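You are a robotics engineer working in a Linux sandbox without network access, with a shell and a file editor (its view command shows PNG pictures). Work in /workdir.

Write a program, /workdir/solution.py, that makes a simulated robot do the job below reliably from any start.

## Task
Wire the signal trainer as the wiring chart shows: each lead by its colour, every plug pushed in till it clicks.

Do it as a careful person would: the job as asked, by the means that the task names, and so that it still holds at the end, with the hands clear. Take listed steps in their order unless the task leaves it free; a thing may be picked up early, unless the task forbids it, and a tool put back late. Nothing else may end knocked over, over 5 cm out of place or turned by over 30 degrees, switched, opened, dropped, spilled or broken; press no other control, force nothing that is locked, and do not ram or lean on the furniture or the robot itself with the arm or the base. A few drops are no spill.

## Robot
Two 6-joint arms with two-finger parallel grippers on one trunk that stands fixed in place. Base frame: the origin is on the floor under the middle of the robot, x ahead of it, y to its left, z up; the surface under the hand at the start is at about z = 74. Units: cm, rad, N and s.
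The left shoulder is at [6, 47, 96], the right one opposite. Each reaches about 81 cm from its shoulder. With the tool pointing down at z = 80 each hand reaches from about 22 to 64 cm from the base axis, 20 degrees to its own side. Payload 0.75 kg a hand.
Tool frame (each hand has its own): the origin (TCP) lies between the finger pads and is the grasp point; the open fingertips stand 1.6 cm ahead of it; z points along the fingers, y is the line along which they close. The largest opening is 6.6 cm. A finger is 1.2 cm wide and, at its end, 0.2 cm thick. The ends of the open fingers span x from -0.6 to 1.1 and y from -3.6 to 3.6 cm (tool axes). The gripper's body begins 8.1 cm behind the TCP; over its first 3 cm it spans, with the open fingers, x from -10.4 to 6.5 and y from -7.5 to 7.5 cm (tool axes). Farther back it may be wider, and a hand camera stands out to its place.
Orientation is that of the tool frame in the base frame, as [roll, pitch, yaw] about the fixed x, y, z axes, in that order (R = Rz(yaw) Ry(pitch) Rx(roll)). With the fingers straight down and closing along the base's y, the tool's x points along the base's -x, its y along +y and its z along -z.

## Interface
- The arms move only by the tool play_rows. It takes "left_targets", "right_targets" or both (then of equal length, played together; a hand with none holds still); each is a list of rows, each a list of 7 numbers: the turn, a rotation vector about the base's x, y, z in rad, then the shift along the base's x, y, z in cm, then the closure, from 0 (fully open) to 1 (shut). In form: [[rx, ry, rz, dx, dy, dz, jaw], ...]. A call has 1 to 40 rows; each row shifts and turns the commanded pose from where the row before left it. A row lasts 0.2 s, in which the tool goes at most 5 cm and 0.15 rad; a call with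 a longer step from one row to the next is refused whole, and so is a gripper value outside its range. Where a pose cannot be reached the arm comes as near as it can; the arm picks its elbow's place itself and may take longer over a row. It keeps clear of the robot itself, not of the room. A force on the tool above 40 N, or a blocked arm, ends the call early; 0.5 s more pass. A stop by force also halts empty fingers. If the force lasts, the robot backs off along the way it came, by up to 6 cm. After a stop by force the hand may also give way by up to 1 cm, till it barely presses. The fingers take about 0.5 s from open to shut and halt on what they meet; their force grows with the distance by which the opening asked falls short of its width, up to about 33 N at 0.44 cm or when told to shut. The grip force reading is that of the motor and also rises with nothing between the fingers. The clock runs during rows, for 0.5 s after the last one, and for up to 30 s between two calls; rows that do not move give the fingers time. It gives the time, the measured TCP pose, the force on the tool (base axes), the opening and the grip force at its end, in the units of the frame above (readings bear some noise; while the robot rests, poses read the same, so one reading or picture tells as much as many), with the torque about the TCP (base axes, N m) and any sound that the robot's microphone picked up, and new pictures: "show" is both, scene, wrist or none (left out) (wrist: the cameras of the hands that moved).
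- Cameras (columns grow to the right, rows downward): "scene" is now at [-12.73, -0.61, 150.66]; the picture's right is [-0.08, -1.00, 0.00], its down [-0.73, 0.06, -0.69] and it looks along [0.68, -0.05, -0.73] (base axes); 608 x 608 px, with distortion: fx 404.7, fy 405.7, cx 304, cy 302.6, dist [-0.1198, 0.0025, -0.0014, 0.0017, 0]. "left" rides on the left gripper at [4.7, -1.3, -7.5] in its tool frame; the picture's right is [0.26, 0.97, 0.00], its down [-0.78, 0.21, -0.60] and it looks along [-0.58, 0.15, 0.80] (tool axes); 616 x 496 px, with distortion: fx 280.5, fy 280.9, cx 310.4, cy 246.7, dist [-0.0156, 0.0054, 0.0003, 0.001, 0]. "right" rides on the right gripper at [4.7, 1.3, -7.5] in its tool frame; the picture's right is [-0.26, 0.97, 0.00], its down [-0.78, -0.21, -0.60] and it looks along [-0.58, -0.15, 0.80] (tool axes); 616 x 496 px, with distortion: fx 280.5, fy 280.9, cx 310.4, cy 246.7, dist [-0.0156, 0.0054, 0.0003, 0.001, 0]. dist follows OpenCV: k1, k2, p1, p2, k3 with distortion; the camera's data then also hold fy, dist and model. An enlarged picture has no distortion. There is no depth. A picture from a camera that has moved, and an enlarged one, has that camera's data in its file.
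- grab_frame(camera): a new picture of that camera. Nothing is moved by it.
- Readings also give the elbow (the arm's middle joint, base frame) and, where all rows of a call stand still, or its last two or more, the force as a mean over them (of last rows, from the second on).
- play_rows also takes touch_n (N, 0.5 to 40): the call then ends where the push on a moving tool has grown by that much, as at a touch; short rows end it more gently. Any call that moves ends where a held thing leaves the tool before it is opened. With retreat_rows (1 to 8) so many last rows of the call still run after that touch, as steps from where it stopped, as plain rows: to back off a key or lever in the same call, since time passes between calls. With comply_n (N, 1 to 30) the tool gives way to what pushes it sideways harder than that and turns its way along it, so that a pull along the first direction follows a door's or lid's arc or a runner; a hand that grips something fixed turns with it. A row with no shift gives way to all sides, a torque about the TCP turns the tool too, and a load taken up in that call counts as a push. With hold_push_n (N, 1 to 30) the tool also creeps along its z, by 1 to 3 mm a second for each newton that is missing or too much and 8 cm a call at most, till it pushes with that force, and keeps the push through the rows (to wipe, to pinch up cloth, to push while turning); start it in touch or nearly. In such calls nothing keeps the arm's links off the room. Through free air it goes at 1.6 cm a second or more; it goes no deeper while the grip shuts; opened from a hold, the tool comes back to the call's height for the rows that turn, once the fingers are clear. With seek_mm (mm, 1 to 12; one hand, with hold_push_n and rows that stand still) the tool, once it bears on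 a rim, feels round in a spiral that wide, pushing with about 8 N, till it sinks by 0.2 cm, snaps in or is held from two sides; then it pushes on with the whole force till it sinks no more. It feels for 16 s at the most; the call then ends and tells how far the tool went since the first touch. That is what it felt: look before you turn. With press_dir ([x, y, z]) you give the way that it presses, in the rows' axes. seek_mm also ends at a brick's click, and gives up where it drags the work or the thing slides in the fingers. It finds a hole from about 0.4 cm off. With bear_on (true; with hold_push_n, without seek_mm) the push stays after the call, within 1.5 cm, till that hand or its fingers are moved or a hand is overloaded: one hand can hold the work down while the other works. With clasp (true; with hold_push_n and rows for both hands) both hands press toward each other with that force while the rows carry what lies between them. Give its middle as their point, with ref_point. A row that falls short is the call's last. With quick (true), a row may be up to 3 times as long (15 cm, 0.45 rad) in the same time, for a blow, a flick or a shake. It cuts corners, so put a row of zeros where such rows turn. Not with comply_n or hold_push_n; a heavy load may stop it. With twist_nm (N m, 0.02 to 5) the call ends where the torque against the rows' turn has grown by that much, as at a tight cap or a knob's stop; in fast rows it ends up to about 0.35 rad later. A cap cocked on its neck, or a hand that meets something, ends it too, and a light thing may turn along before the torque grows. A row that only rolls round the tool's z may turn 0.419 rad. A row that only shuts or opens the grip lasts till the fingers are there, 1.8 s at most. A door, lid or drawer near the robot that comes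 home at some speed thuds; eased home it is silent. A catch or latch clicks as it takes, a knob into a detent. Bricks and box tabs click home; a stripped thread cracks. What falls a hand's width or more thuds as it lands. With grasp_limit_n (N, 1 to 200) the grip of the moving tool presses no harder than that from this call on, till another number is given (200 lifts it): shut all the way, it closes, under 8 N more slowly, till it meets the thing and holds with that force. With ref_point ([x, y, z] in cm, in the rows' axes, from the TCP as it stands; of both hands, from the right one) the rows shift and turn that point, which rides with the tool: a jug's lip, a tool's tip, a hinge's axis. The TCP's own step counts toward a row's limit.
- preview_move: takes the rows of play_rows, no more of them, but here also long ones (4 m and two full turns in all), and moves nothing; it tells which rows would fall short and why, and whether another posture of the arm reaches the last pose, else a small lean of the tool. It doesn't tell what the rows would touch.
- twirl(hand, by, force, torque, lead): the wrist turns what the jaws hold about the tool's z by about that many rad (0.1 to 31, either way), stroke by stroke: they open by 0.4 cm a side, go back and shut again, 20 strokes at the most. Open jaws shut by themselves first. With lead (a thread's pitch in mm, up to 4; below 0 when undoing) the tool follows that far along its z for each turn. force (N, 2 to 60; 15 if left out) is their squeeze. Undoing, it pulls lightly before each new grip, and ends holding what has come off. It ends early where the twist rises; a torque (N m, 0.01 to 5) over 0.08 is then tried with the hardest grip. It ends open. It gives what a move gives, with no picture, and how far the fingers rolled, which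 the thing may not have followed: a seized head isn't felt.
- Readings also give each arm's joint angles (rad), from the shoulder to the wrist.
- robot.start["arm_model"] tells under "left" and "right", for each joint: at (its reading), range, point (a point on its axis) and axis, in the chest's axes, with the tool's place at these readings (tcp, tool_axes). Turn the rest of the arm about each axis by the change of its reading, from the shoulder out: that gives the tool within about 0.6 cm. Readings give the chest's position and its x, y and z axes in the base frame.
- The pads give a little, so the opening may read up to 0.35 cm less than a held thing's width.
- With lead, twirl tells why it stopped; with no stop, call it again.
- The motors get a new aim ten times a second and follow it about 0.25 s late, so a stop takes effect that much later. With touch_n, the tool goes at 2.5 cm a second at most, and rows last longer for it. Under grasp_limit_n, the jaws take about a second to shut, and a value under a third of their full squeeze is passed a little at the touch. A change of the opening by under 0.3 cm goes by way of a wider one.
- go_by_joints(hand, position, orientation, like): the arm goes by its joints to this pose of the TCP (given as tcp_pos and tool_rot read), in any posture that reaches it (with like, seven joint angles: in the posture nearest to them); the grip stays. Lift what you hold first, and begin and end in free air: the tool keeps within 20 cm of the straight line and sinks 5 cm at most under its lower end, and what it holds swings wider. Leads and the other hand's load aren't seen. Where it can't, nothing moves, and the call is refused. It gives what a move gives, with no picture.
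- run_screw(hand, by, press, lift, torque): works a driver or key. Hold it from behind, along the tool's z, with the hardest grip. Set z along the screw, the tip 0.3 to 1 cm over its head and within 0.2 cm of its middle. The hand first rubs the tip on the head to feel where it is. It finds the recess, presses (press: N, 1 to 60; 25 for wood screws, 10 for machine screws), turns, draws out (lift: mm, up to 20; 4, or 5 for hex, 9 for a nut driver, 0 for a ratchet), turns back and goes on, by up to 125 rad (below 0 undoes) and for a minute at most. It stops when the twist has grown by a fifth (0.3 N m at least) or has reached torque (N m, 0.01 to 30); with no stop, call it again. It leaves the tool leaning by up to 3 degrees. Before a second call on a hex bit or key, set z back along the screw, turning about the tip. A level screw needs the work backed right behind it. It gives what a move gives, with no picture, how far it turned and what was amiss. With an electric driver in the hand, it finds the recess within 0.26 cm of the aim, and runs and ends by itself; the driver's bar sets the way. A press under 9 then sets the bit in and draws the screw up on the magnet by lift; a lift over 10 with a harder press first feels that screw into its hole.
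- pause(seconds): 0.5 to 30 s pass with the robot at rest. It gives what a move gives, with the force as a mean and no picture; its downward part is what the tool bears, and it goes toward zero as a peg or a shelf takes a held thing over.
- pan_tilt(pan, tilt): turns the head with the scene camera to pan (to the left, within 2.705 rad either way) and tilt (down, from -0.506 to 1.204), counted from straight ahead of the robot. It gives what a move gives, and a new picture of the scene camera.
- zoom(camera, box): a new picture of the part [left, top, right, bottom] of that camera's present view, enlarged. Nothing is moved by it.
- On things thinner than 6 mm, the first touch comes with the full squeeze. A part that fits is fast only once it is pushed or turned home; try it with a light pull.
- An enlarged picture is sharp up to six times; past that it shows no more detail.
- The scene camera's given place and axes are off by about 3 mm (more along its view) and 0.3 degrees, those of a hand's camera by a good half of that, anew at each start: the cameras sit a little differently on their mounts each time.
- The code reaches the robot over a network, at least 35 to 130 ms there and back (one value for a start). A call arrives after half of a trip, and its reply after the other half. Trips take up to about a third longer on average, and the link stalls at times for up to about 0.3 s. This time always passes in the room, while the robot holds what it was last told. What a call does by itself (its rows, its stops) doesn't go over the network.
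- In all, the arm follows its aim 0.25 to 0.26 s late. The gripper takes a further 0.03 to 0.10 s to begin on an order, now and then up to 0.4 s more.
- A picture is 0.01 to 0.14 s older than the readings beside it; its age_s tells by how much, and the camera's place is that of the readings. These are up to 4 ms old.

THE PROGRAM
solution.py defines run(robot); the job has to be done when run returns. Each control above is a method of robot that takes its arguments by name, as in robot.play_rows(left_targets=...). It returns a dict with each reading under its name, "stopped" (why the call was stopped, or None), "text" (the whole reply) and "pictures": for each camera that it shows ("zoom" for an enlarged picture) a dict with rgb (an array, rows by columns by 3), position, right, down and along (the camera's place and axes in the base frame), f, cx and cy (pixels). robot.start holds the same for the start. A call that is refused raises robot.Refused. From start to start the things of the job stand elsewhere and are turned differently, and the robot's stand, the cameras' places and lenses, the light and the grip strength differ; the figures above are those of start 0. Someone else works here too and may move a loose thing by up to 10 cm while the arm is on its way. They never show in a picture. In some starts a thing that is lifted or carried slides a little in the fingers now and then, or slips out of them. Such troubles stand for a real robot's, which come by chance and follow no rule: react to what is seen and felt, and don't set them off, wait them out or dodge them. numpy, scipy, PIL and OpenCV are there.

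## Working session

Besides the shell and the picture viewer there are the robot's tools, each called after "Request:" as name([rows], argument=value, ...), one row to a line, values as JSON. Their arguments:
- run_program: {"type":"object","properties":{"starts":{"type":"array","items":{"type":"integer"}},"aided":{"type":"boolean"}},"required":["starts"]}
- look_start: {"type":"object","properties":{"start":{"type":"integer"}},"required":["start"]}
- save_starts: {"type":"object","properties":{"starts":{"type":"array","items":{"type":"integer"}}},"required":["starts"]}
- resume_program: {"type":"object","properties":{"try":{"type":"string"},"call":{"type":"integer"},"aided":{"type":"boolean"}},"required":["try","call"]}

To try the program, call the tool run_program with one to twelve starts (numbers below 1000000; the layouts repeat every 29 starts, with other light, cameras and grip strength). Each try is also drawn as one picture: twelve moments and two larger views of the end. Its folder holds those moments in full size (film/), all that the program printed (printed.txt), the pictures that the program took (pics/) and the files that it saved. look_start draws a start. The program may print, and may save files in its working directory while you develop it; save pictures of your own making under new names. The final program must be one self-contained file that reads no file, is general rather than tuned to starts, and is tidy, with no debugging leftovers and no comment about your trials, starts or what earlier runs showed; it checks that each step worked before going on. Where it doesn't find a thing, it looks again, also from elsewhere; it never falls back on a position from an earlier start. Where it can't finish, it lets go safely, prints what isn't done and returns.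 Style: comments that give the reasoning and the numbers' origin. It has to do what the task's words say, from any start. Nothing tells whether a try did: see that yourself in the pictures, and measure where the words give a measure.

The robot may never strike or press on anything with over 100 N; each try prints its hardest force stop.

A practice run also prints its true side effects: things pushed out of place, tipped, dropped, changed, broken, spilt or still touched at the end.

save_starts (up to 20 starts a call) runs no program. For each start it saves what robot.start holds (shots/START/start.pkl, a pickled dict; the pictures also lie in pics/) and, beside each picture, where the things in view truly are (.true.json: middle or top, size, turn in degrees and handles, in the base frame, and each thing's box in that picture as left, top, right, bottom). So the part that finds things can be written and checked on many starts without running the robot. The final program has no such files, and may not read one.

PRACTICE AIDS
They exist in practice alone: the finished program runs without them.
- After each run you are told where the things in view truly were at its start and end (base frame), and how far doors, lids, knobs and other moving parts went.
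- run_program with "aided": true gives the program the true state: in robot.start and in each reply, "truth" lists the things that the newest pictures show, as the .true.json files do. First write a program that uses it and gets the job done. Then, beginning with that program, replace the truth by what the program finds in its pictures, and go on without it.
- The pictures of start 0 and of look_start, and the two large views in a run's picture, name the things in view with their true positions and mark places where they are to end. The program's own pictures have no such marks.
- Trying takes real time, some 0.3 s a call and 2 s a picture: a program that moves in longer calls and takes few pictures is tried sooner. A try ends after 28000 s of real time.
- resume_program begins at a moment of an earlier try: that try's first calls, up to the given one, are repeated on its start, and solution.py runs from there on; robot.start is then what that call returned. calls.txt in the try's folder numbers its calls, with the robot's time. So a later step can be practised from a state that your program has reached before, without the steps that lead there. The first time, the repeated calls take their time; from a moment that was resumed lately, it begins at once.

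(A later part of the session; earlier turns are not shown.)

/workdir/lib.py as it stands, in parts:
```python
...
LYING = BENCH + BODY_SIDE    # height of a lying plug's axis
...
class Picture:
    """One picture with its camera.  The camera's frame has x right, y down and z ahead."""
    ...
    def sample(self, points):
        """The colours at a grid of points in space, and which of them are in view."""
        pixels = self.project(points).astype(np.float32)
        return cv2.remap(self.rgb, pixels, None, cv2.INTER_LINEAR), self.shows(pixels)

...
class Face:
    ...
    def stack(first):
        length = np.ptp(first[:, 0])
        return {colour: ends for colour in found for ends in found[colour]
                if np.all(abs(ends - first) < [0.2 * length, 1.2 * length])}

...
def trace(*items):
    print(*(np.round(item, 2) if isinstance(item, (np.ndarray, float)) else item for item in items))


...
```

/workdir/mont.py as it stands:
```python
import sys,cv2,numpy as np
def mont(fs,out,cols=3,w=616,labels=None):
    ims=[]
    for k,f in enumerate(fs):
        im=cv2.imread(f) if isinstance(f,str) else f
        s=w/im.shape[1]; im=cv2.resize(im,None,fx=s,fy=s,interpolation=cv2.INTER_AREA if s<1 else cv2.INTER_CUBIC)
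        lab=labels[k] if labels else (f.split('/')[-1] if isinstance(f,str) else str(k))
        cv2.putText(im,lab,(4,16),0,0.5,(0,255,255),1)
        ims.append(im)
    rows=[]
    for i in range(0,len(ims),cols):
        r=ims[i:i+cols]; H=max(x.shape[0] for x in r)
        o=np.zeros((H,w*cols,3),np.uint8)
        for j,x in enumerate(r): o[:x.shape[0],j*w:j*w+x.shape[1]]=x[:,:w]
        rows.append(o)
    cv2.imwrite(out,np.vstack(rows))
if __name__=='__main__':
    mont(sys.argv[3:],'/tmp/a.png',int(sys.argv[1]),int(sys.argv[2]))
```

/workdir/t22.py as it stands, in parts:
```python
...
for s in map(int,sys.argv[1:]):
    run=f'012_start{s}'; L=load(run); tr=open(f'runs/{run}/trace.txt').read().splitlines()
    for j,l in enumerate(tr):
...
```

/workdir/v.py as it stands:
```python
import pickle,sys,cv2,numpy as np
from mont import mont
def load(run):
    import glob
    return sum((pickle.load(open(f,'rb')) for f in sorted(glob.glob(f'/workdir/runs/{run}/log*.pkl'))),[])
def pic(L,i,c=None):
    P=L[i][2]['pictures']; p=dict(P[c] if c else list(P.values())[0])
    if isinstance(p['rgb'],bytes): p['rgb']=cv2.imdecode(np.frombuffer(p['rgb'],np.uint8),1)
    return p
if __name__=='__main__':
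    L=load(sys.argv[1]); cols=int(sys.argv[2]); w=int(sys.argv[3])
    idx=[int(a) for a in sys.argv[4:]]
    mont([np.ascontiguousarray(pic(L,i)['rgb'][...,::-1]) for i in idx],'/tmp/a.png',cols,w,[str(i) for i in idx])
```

```bash
cd /workdir; cat > sc.py <<'EOF'
# top views (bench map from the head pictures) before each PLAN of a run
from v import *
from lib import *
import sys
run=sys.argv[1]; L=load(run); want=[int(a) for a in sys.argv[3:]]; cols=int(sys.argv[2])
T=[l.rstrip() for l in open(f'runs/{run}/trace.txt') if l.startswith('[')]
ims=[];names=[]
for l in T:
    i=int(l[1:l.index(']')])
    if ('PLUGS' in l) and (not want or any(abs(i-w)<3 for w in want)):
        plan=[m for m in T if m.startswith(f'[{i}] PLAN')]
        Z=[j for j in range(i,0,-1) if L[j][0]=='zoom' and L[j][1]['camera']=='scene'][:2]
        y,x=np.meshgrid(-np.arange(-45,45,0.11),-np.arange(-58,-18,0.11)); P=np.stack([x,y,np.full_like(x,LYING)],-1)
        im=np.zeros(P.shape,np.uint8)
        for j in Z:
            c,s=Picture(pic(L,j)).sample(P); im[s]=c[s]
        im=np.ascontiguousarray(im[...,::-1])
        if plan: cv2.putText(im,' '.join(plan[0].split()[2:11]),(60,355),0,0.5,(0,255,255),1)
        ims.append(im); names.append(str(i))
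mont(ims,'/tmp/a.png',cols,818 if cols<3 else 620,names)
EOF
python3 sc.py 015_start10 3; grep -E "PLAN|SETBACK" runs/015_start10/trace.txt | cut -c1-170
```

```text
[11] PLAN Direct yellow [27.12 27.25 74.65] 90.0 left [1.   0.49 0.   0.  ] cost 0.04 -0.4 2 -0.09
[50] PLAN Direct green [ 42.12 -22.62  74.65] -90.0 right [1.   0.49 0.   0.  ] cost 0.34 0.34 10 0.17
[90] PLAN Direct red [42.25 16.   74.65] 80.0 left [1.   0.49 0.17 0.  ] cost 0.79 0.79 0 -0.17
[128] PLAN Relay yellow [ 25.75 -14.    74.65] -110.0 left [ 0.    0.49  0.   -2.7 ] cost 3.64 1.01 [43.54 14.75 74.65] 34.3 0.0
[152] PLAN Direct yellow [43.62 13.75 74.65] 30.0 left [1.   0.49 0.   0.  ] cost 0.12 -3.88 3 0.09
[191] PLAN Direct blue [46.5  31.5  74.65] 90.0 left [1.   0.49 0.35 0.  ] cost 1.16 1.16 1 -0.17
[228] PLAN Direct blue [ 50.   -10.88  74.65] -60.0 right [ 1.    0.49 -0.17  0.  ] cost 2.43 -4.57 5 -0.35
[267] PLAN Direct red [36.38 -6.75 74.65] -90.0 right [ 1.    0.49 -0.35  0.  ] cost 3.93 -0.07 4 -0.52
[352] SETBACK the red plug does not go in
[364] PLAN Direct black [ 33.38 -10.12  74.65] -90.0 right [ 1.    0.49 -0.17  0.  ] cost 0.61 0.61 9 0.09
[403] PLAN Relay black [33.62 12.12 74.65] 90.0 right [0.   0.49 0.17 0.9 ] cost 5.29 3.79 [43.52 -8.15 74.65] -5.8 0.0
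[428] PLAN Direct black [43.5  -9.   74.65] -10.0 right [1.   0.49 0.   0.  ] cost 0.02 -3.98 8 0.0
[468] PLAN Relay red [37.38 -7.5  74.65] -90.0 left [ 0.    0.49 -0.17  0.  ] cost 5.62 4.62 [43.54 12.75 74.65] 5.7 0.0
[492] PLAN Direct red [43.12 11.75 74.65] 0.0 left [1.   0.49 0.   0.  ] cost 0.55 -3.45 4 0.17
[534] PLAN Relay green [36.75  9.12 74.65] 90.0 left [1.  0.  0.  0.9] cost 6.26 4.76 [37.53 -1.6  74.65] -5.8 0.31
[550] SETBACK the left hand was stopped: stopped in row 4 (left hand): the arm was blocked; the commanded pose is now the measured one
[562] PLAN Relay green [37.88  9.5  74.65] 90.0 right [ 0.    0.49  0.17 -2.7 ] cost 7.97 7.97 [41.52 -6.6  74.65] -5.8 0.0
[575] SETBACK the right hand was stopped: stopped in row 13 (right hand): the force on the tool passed its limit at 40 N (the readings are from after the stop); the comma
[587] PLAN Relay green [39.    7.12 74.65] 70.0 right [0.   0.49 0.   0.  ] cost 6.49 7.99 [41.52 -6.6  74.65] -5.8 0.0
[601] SETBACK the right hand was stopped: stopped in row 9 (right hand): the force on the tool passed its limit at 40 N (the readings are from after the stop); the comman
```

View /tmp/a.png

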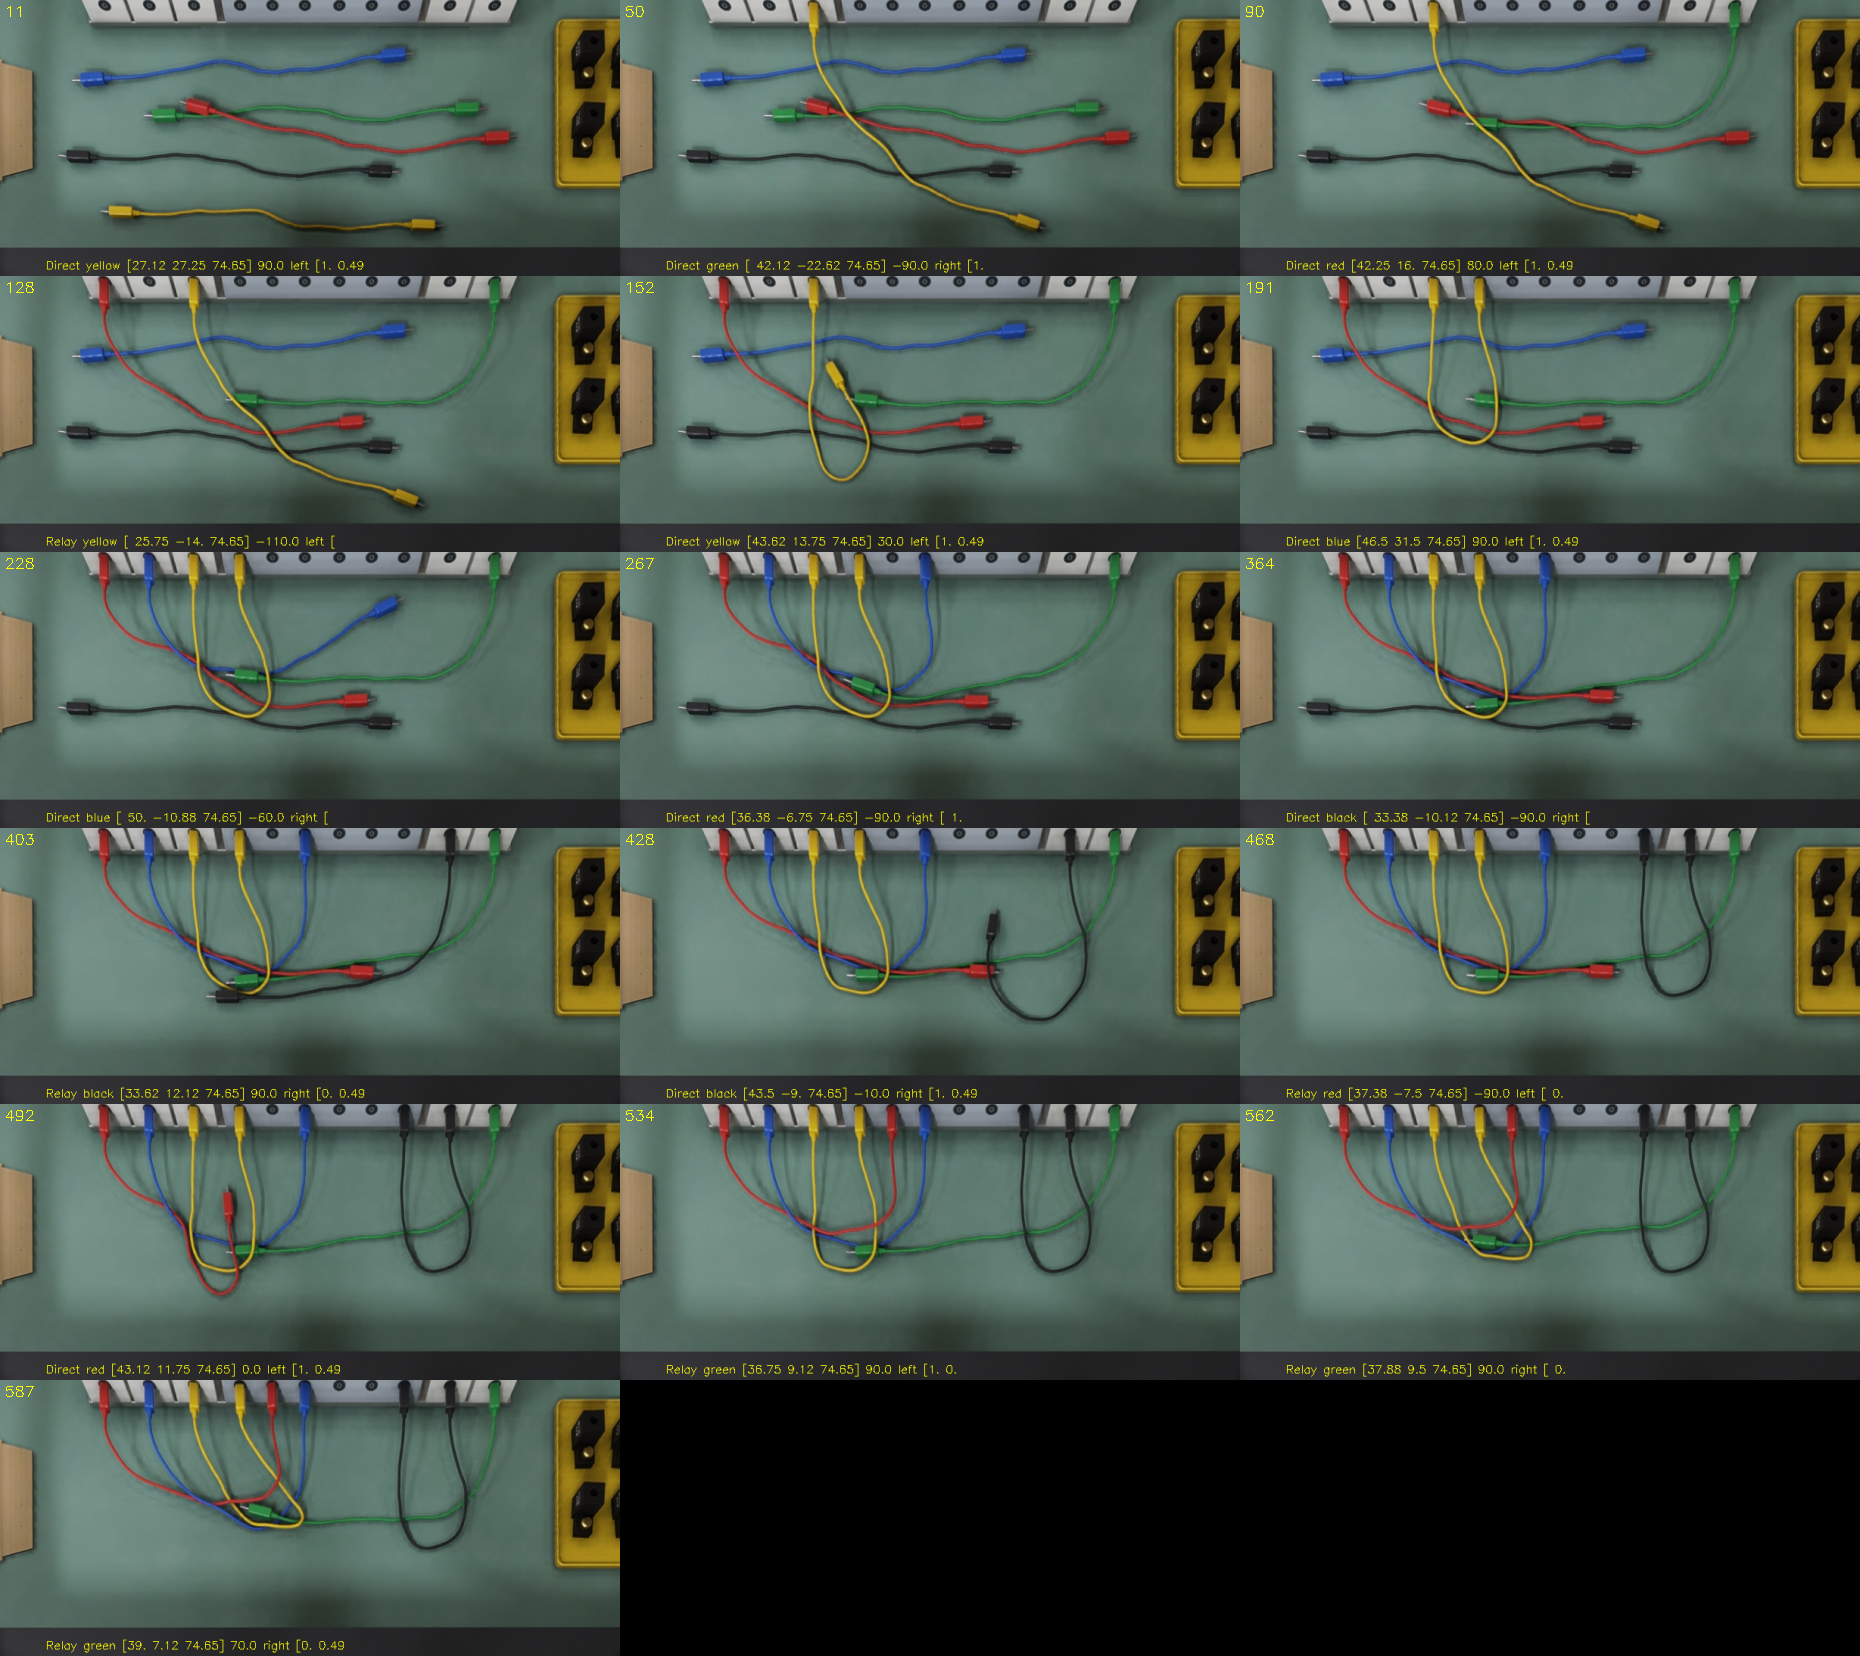

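```bash
cd /workdir; python3 sc.py 015_start9 3; cp /tmp/a.png /tmp/b.png; grep -E "PLAN|SETBACK" runs/015_start9/trace.txt | cut -c1-130;  python3 sc.py 015_start1 3;  grep -E "PLAN|SETBACK" runs/015_start1/trace.txt | cut -c1-130
```

```text
[11] PLAN Direct blue [49.75 37.62 74.65] 80.0 left [1.   0.49 0.17 0.  ] cost 0.62 -2.25 1 -0.17
[51] PLAN Direct green [ 50.88 -23.5   74.65] -80.0 right [ 1.    0.49 -0.35  0.  ] cost 1.12 -1.88 10 0.09
[90] PLAN Direct green [42.62 12.88 74.65] 80.0 left [1.   0.49 0.17 0.  ] cost 3.41 -0.59 6 0.35
[110] SETBACK the left hand was stopped: stopped in row 4 (left hand): the arm was blocked (hand on something outside); the comman
[123] PLAN Direct blue [43.12 -9.75 74.65] -80.0 right [ 1.    0.49 -0.35  0.  ] cost 3.6 -0.4 5 -0.52
[214] PLAN Direct black [ 29.12 -16.88  74.65] -100.0 right [1.   0.49 0.   0.  ] cost 0.04 0.04 9 0.0
[253] PLAN Direct green [42.75 12.62 74.65] 70.0 left [ 1.    0.49  0.17 -0.6 ] cost 2.62 0.12 6 0.35
[296] PLAN Direct red [39.   20.12 74.65] 90.0 left [1.   0.49 0.   0.  ] cost 0.79 0.79 0 -0.26
[336] PLAN Direct yellow [34.75 18.5  74.65] 80.0 left [1.   0.49 0.   0.  ] cost 0.39 0.39 2 -0.09
[375] PLAN Relay red [35.25 -2.75 74.65] -100.0 left [ 1.    0.49  0.   -0.9 ] cost 3.15 1.65 [37.01 17.42 74.65] 34.3 0.0
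[388] SETBACK the left hand was stopped: stopped in row 15 (left hand): the force on the tool passed its limit at 40 N (the readin
[400] PLAN Relay yellow [ 33.25 -12.12  74.65] -90.0 left [ 0.    0.49 -0.17  0.  ] cost 3.17 1.67 [41.   11.91 74.65] 34.3 0.0
[422] PLAN Direct yellow [41.   11.75 74.65] 40.0 left [1.   0.49 0.   0.  ] cost 0.06 -3.94 3 0.0
[462] PLAN Relay red [36.   -2.38 74.65] -100.0 left [1.   0.49 0.   0.9 ] cost 2.12 2.12 [41.01 14.91 74.65] 34.3 0.0
[484] PLAN Relay black [34.12 17.75 74.65] 100.0 left [1.   0.49 0.   0.9 ] cost 3.88 2.38 [42.96 -8.29 74.65] -5.8 0.31
[508] PLAN Direct black [43.38 -7.   74.65] -20.0 right [1.   0.49 0.   0.  ] cost 0.33 -3.67 8 -0.09
[546] PLAN Relay red [40.88  0.12 74.65] -160.0 left [ 0.   -0.26 -0.17 -0.9 ] cost 4.17 2.67 [39.   12.41 74.65] 34.3 0.0
[560] SETBACK the left hand was stopped: stopped in row 16 (left hand): the force on the tool passed its limit at 40 N (the readin
[573] PLAN Relay red [38.5   0.12 74.65] -150.0 left [ 0.    0.   -0.17  0.  ] cost 1.56 4.56 [39.   12.41 74.65] 34.3 0.0
[11] PLAN Direct blue [51.   14.62 74.65] 80.0 left [1.   0.49 0.35 0.  ] cost 1.88 -1.12 1 -0.17
[51] PLAN Direct blue [ 48.25 -12.75  74.65] -80.0 right [ 1.    0.49 -0.35  0.  ] cost 2.77 -4.23 5 -0.35
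[86] PLAN Direct black [ 40.5  -28.12  74.65] -90.0 right [1.   0.49 0.   0.  ] cost 0.1 0.1 9 0.09
[125] PLAN Direct yellow [27.88 19.5  74.65] 80.0 left [ 1.    0.49 -0.17  0.  ] cost 0.28 0.22 2 -0.09
[167] PLAN Relay black [32.5  13.12 74.65] 100.0 left [1.   0.26 0.   0.  ] cost 2.23 0.73 [37.42 -3.39 74.65] -5.7 0.31
[192] PLAN Direct black [38.   -2.75 74.65] 0.0 right [1.   0.49 0.   0.  ] cost 2.07 -1.93 8 0.0
[237] PLAN Direct green [47.25 32.12 74.65] 90.0 left [1.   0.49 0.17 0.  ] cost 2.14 1.44 6 0.44
[279] PLAN Relay green [ 43.   -13.    74.65] -130.0 right [1. 0. 0. 0.] cost 1.91 0.41 [41.43 -8.54 74.65] -5.7 0.0
[303] PLAN Direct green [42.62 -9.75 74.65] -10.0 right [ 1.    0.49  0.   -0.6 ] cost 0.78 -2.72 10 0.17
[346] PLAN Direct red [36.88 16.   74.65] 90.0 left [1.   0.49 0.   0.  ] cost 0.58 0.58 0 -0.17
[386] PLAN Relay yellow [ 31.5  -12.75  74.65] -140.0 left [ 1.    0.26 -0.47  0.  ] cost 4.14 2.64 [35.4  12.01 74.65] 34.5 0.0
[410] PLAN Direct yellow [35.    6.88 74.65] 50.0 left [1.   0.49 0.17 0.  ] cost 0.39 -3.61 3 0.09
[448] PLAN Relay red [38.88 -7.88 74.65] -120.0 left [ 1.    0.49 -0.35  0.  ] cost 4.57 3.07 [35.4  12.46 74.65] 34.5 0.0
```

```bash
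cd /workdir; ls; wc -l src/*; cat src/g_plan.py
```

```text
bl.py
build.py
col.py
dev.py
exp_base.py
fr.py
fr2.py
fr3.py
g1.py
kin.py
lib.py
mont.py
pics
runs
sc.py
shots
solution.py
src
src_012
start0
t1.py
t10.py
t11.py
t12.py
t13.py
t14.py
t15.py
t16.py
t17.py
t18.py
t19.py
t2.py
t20.py
t21.py
t22.py
t23.py
t24.py
t25.py
t26.py
t27.py
t3.py
t4.py
t5.py
t6.py
t7.py
t8.py
t9.py
undef.py
v.py
x1.py
  169 src/a_geom.py
  116 src/b_shape.py
  130 src/c_bench.py
  159 src/d_trainer.py
   80 src/e_near.py
  181 src/f_arm.py
  249 src/g_plan.py
  373 src/h_job.py
 1457 total


# ---------------------------------------------------------------- how to hold a plug, and where

GRIP_OPENING = 2.4       # leaves 5 mm on each side of a plug's body
CONE_OPENING = 1.6       # and the same beside its cone
# A plug goes in with the hand's camera over its pin.  The fingers then have to slant by this much
# for the camera to stay in front of the trainer; more would put the hand's bracket on the bench.
PLUG_IN_PITCH = np.radians(28)
# Places of the pin's tip (before the socket, outward from it, over it) from which the hand's camera
# sees the socket and its label beside the pin.  The camera is rolled, and sees farther inward.
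LOOKOUTS = ((2.7, 1.5, 6.0), (1.2, 2.6, 6.0), (4.2, 2.0, 6.0))
HOVER = 9.0
ROBOT_FRONT, ROBOT_TOP = 18.3, 83.5      # the robot's own base plate, measured from a hand's camera

# over: the camera is on the pin's side.  pitch: the fingers slant toward the pin.  lean: the hand
# rolls about the plug, to its left.  at: where along the plug the pads meet it.
Hold = namedtuple("Hold", "over pitch lean at")


def cheapest(option):
    return option[0]


def opening_for(hold):
    return CONE_OPENING if hold.at < -2.5 else GRIP_OPENING


@functools.cache
def tool_on_plug(hold):
    """The tool's pose in the frame of a lying plug, with a fingertip just on the bench."""
    rolled = turn([-hold.lean, 0, 0])
    axes = rolled @ turn([0, -hold.pitch, 0]) @ np.diag([1, -1, -1] if hold.over else [-1, 1, -1])
    lowest = (np.vstack(fingers(opening_for(hold))) @ axes.T)[:, 2].min()
    pads = axes @ [0.27, 0, 1.0]
    return Pose(rolled @ [hold.at - pads[0], 0, (-BODY_SIDE - lowest) / np.cos(hold.lean)], axes)


def raised(plug, hold, height):
    """The tool's pose so high over its grasp of a plug, the plug staying between the fingers."""
    return plug.upright() @ tool_on_plug(hold).shifted(turn([-hold.lean, 0, 0]) @ UP * height)


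def plug_before(socket, lean, gap, rise=0.0):
    """A plug's pose with its pin so far in front of a socket; a gap below 0 is inside it."""
    return socket @ Pose([-PIN_TIP - gap, 0, rise], turn([-lean, 0, 0]))


def plug_looking(socket, lean, arm, lookout):
    gap, aside, rise = lookout
    return plug_before(socket, lean, gap) @ Pose([0, aside * arm.outward, rise], np.eye(3))


def between(*corners):
    """Points about 1 cm apart along the lines from corner to corner."""
    corners = np.array(corners, float)
    return np.vstack([np.linspace(a, b, int(np.linalg.norm(b - a)) + 2) for a, b in zip(corners, corners[1:])])


# The hand behind its fingers, from the job sheet: finger rails, camera, bracket and motor.
HAND = np.vstack([between([x, -y, z], [x, y, z], [-x2, y, z], [-x2, -y, z], [x, -y, z]) for x, x2, y, z in (
    (2.5, 2.5, 7.5, -8.1), (2.5, 2.5, 7.5, -11), (6.5, 10.4, 2.6, -8.1), (6.5, 10.4, 2.6, -13), (3, 3, 3, -20))])


class Room:
    """What a hand has to keep clear of, as boxes in the trainer's frame."""

    def __init__(self, face, filled):
        self.frame, floor = face.frame, BENCH - SOCKET_HEIGHT
        left, right = face.places.max() + 3.2, face.places.min() - 3.2
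        boxes = [([0, right, floor], [8, left, TRAINER_TOP - SOCKET_HEIGHT]),
                 ([2, right, floor], [8, left, TRAINER_TOP + 2.3 - SOCKET_HEIGHT]),     # button, sensors, lamp
                 ([6, -200, floor], [60, 200, 60])]                                     # the charts behind it
        boxes += [([CONE_END - BODY_HALF - 1, face.places[k] - 0.8, -0.8], [0, face.places[k] + 0.8, 0.8]) for k in filled]
        self.low, self.high = map(np.array, zip(*boxes))

    def clearance(self, tool, opening, held=None):
        """The least gap between hand and room, after allowing for a slant that is 3 degrees off."""
        blades = [between(*((x, side * (opening / 2 + thick), z) for x, z, thick in (*FINGER[0], FINGER[0][0])))
                  for side in (-1, 1)]
        load = [] if held is None else [held.out(between([CONE_END, 0, -BODY_SIDE], [PIN_TIP, 0, -BODY_SIDE]))]
        own = np.vstack([HAND, *blades, *load])
        points = tool.out(own)
        local = self.frame.into(points)[:, None]
        gaps = np.maximum(self.low - local, local - self.high).max(-1).min(-1)
        gaps = np.minimum(gaps, np.maximum(points[:, 0] - ROBOT_FRONT, points[:, 2] - ROBOT_TOP))
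        gaps[:len(HAND)] = np.minimum(gaps[:len(HAND)], points[:len(HAND), 2] - BENCH)
        return np.min(gaps - 0.05 * np.linalg.norm(own, axis=1))


Direct = namedtuple("Direct", "cost colour plug arm hold socket lean")
Relay = namedtuple("Relay", "cost colour plug arm hold place hold_there")
PLUG_IN_HOLD = Hold(True, PLUG_IN_PITCH, 0, 0)


class Planner:
    """Chooses the next plug, with hand and hold, from what one look at the bench shows.

    A plug goes straight into its socket where one hand can do that.  Otherwise it is first laid
    down again, pointing at the trainer, where the hand for that socket can take it."""

    def __init__(self, arms, face, room, bench):
        self.arms, self.face, self.room, self.bench = arms, face, room, bench
        self.socket_ways = functools.cache(self.socket_ways)

    def socket_ways(self, index):
        """(cost, arm, lean) of each arm's easiest way to push a plug into a socket, the best first."""
        socket, held, best = self.face.socket(index), tool_on_plug(PLUG_IN_HOLD), []
        for arm in self.arms:
            ways = []
            for lean in np.radians(np.arange(-35, 36, 5)):
                tools = [plug @ held for plug in (plug_looking(socket, lean, arm, LOOKOUTS[0]),
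                                                  plug_before(socket, lean, 3), plug_before(socket, lean, -PIN_DEPTH))]
                strain = max(arm.strain(tool) for tool in tools)
                if strain < 1.1 and self.room.clearance(tools[-1], GRIP_OPENING) > 0:
                    ways.append((strain ** 2 + 4 * lean ** 2, arm, lean))
            best += sorted(ways, key=cheapest)[:1]
        return sorted(best, key=cheapest)

    def clutter(self, colour, plug, at):
        """How much of the fingers' way to this place on a plug is taken by other things."""
        own = cv2.dilate(self.bench.cover(plug, (BODY, CONE, STUB, PIN)), self.bench.disc(0.9))
        foreign = np.max([like for other, like in self.bench.like.items() if other not in (colour, "black")], axis=0)
        taken = np.maximum(foreign, (1 - self.bench.bare) * (1 - own) * self.bench.known)
        x, y = np.meshgrid(np.arange(at - 1.2, at + 1.05, 0.125), np.arange(-1.7, 1.75, 0.125))
        points = plug.out(np.stack([x, y, np.where(abs(y) < BODY_SIDE, 0.5, -0.3)], -1))
        return float(np.mean(self.bench.at(taken, points)))

    def overhang(self, tool):
        """How much of the hand hangs low over other work, such as the tray, which is 7 cm high at most."""
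        points = tool.out(HAND)
        under = self.bench.at(self.bench.bulky, points * [1, 1, 0] + UP * LYING)
        return float(np.sum(under * (points[:, 2] < BENCH + 8))) / 10

    def holds(self, arm, colour, plug, overs, pitches, places):
        """(cost, hold) for each way in which this arm can pick up a plug, the cheapest first."""
        clutter = {at: self.clutter(colour, plug, at) for at in places}
        found = []
        for hold in map(Hold._make, itertools.product(overs, pitches, np.radians([0, -10, 10, -20, 20, -27, 27]), places)):
            tool = raised(plug, hold, 0)
            strain = max(arm.strain(tool), arm.strain(raised(plug, hold, HOVER)))
            if strain < 1:
                gap = min(self.room.clearance(raised(plug, hold, height), opening_for(hold)) for height in (0, 3))
                if gap > -0.25:
                    found.append((strain ** 2 + 8 * hold.lean ** 2 + 0.3 * abs(hold.at) + 25 * clutter[hold.at]
                                  + 7 * max(0.55 - gap, 0) + 3 * self.overhang(tool), hold))
        return sorted(found, key=cheapest)

    @staticmethod
    def turns_short(arm, start, goal):
        """Whether the hand gets there by the short way round, which does not wind up the lead."""
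        return abs(arm.posture(goal).roll - arm.posture(start).roll) < np.pi

    def direct(self, colour, plug, index):
        """The ways to take a plug from where it lies into a socket."""
        for cost, arm, lean in self.socket_ways(index):
            goal = plug_before(self.face.socket(index), lean, 0) @ tool_on_plug(PLUG_IN_HOLD)
            for more, hold in self.holds(arm, colour, plug, [True], [PLUG_IN_PITCH], (0, -0.6)):
                if abs(hold.lean) < 0.36 and more < 3 and self.turns_short(arm, raised(plug, hold, 0), goal):
                    yield Direct(cost + more, colour, plug, arm, hold, index, lean)

    def resting_places(self, colour, index, anchor):
        """(cost, pose) of clear places from which a plug can go straight into this socket."""
        bench, socket, places = self.bench, self.face.socket(index), []
        own = cv2.dilate(np.uint8(bench.like[colour] > 0.3), bench.disc(0.9))
        taken = np.uint8((bench.bare < 0.5) & (own == 0) | ~bench.known)
        room = cv2.distanceTransform(1 - taken, cv2.DIST_L2, 5) * bench.CELL
        for (cost, arm, _), back, aside, heading in itertools.product(
                self.socket_ways(index), np.arange(11, 28, 2.0), np.arange(-30, 31, 2.5), (0.1, 0.6)):
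            plug = socket @ level_pose(-back, aside, LYING - SOCKET_HEIGHT, heading * arm.outward)
            free = bench.at(room, plug.out([[-1.5, 0, 0], [0, 0, 0], [1.5, 0, 0]])).min()
            if free < 0.5 or anchor is not None and np.linalg.norm(plug.p - anchor) > 0.72 * LEAD_SPAN:
                continue
            # The lead is springy and may swing a plug round a little when it is let go.
            strain = max(arm.strain(raised(plug.nudged([0, 0, 0, 0, 0, swing]), PLUG_IN_HOLD, 0)) for swing in (-0.35, 0.35))
            if strain < 1 and self.room.clearance(raised(plug, PLUG_IN_HOLD, 0), GRIP_OPENING) > 1.2:
                places.append((cost + strain ** 2 + 0.03 * np.hypot(back, aside) + 0.5 * max(3.5 - free, 0) ** 2, plug))
        return sorted(places, key=cheapest)

    def relay(self, colour, plug, places):
        """The easiest way of each arm and each side of its hand to lay a plug on one of these places."""
        for arm, over in itertools.product(self.arms, (False, True)):
            holds = self.holds(arm, colour, plug, [over], np.radians([0, -15, 15, 28]), (0, -0.9, 0.9, -2.7, -3.5))
            options = []
            for cost, hold in holds[:6]:
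                start, found = raised(plug, hold, 0), len(options)
                for (more, place), lean in itertools.product(places, np.radians([0, -18, 18])):
                    there = hold._replace(lean=lean)
                    tool = raised(place, there, 0)
                    strain = max(arm.strain(tool), arm.strain(raised(place, there, 4)))
                    if strain < 1 and self.turns_short(arm, start, tool) and self.room.clearance(tool, GRIP_OPENING) > 1:
                        options.append(Relay(cost + more + strain ** 2 + 5 * lean ** 2 + abs(hold.pitch) + 3 * self.overhang(tool)
                                             + 0.03 * np.linalg.norm(place.p - plug.p), colour, plug, arm, hold, place, there))
                    if len(options) > found + 30:
                        break
            yield from sorted(options, key=cheapest)[:1]

    def next_step(self, plugs, sockets, seated, past):
        """The best step, or None.  For each colour: its loose plugs, its open sockets, its seated plug.

        past holds the steps that put no plug in; they are not repeated lightly."""
        def under_sockets(plug):
            x, y, _ = self.face.frame.into(plug.p)
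            return x > -7.5 and self.face.places.min() - 6 < y < self.face.places.max() + 6

        loose = [(colour, plug) for colour in plugs for plug in plugs[colour]]
        pressing = [plug for _, plug in loose if under_sockets(plug)]

        def own_socket(colour, plug):
            """Of a lead's two ends, the left one is for the left socket."""
            return sorted(sockets[colour])[-1 if any(other.p[1] > plug.p[1] for other in plugs[colour]) else 0]

        def urgency(colour, plug):
            """A lead with one end in is finished first, before another one sweeps it aside.  A plug
            under the sockets is out of reach once others stand over it; one near the edge may fall."""
            return 4 * (colour in seated) + 3 * under_sockets(plug) + 2.5 * ramp(plug.p[0], BENCH_EDGE + 9, BENCH_EDGE + 4)

        def shove(step, goal):
            """A lead is stiff: brought within 35 cm of its loose end, it pushes that end away."""
            cost = 0
            for other in (other.p for other in plugs[step.colour] if other is not step.plug):
                push = max(min(35, np.linalg.norm(other - step.plug.p)) - np.linalg.norm(other - goal), 0)
                cost += 0.1 * push + (push > 2) * 0.7 * max(BENCH_EDGE + 8 - (other + push * unit(other - goal))[0], 0)
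            return cost

        def total(step):
            cost = step.cost - urgency(step.colour, step.plug)
            for old in past:
                if old.colour == step.colour and np.linalg.norm(old.plug.p - step.plug.p) < 5:
                    cost += 0.5 + (type(old) is type(step)) * (1 + 2 * (old.arm is step.arm and old.hold == step.hold))
            if isinstance(step, Relay):
                return cost + 2.5 + shove(step, step.place.p)
            place = self.face.socket(step.socket).p
            return (cost + shove(step, place) + 1.5 * (step.socket != own_socket(step.colour, step.plug))
                    + 7 * any(abs(plug.p[1] - place[1]) < 9 for plug in pressing if plug is not step.plug))

        steps = [step for colour, plug in loose for index in sockets[colour] for step in self.direct(colour, plug, index)]
        for colour, plug in sorted(loose, key=lambda pair: -urgency(*pair)):
            # A relay is no use to a plug that can easily go straight in.  Planning one is slow, so
            # it is also left out where its best case would not win.
            index = own_socket(colour, plug)
            easy = any(step.plug is plug and step.socket == index and step.cost < 2 for step in steps if isinstance(step, Direct))
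            tried = any(old.colour == colour and np.linalg.norm(old.plug.p - plug.p) < 5 for old in past if isinstance(old, Direct))
            if (tried or not easy) and 3.3 - urgency(colour, plug) < min(map(total, steps), default=np.inf):
                steps += self.relay(colour, plug, self.resting_places(colour, index, seated.get(colour)))
        for step in sorted(steps, key=total)[:1]:
            trace("PLAN", type(step).__name__, step.colour, step.plug.p, angles(step.plug)[2], step.arm.side, np.array(step.hold), "cost", step.cost, total(step),
                  *((step.socket, step.lean) if isinstance(step, Direct) else (step.place.p, angles(step.place)[2], step.hold_there.lean)))
        return min(steps, key=total, default=None)
```

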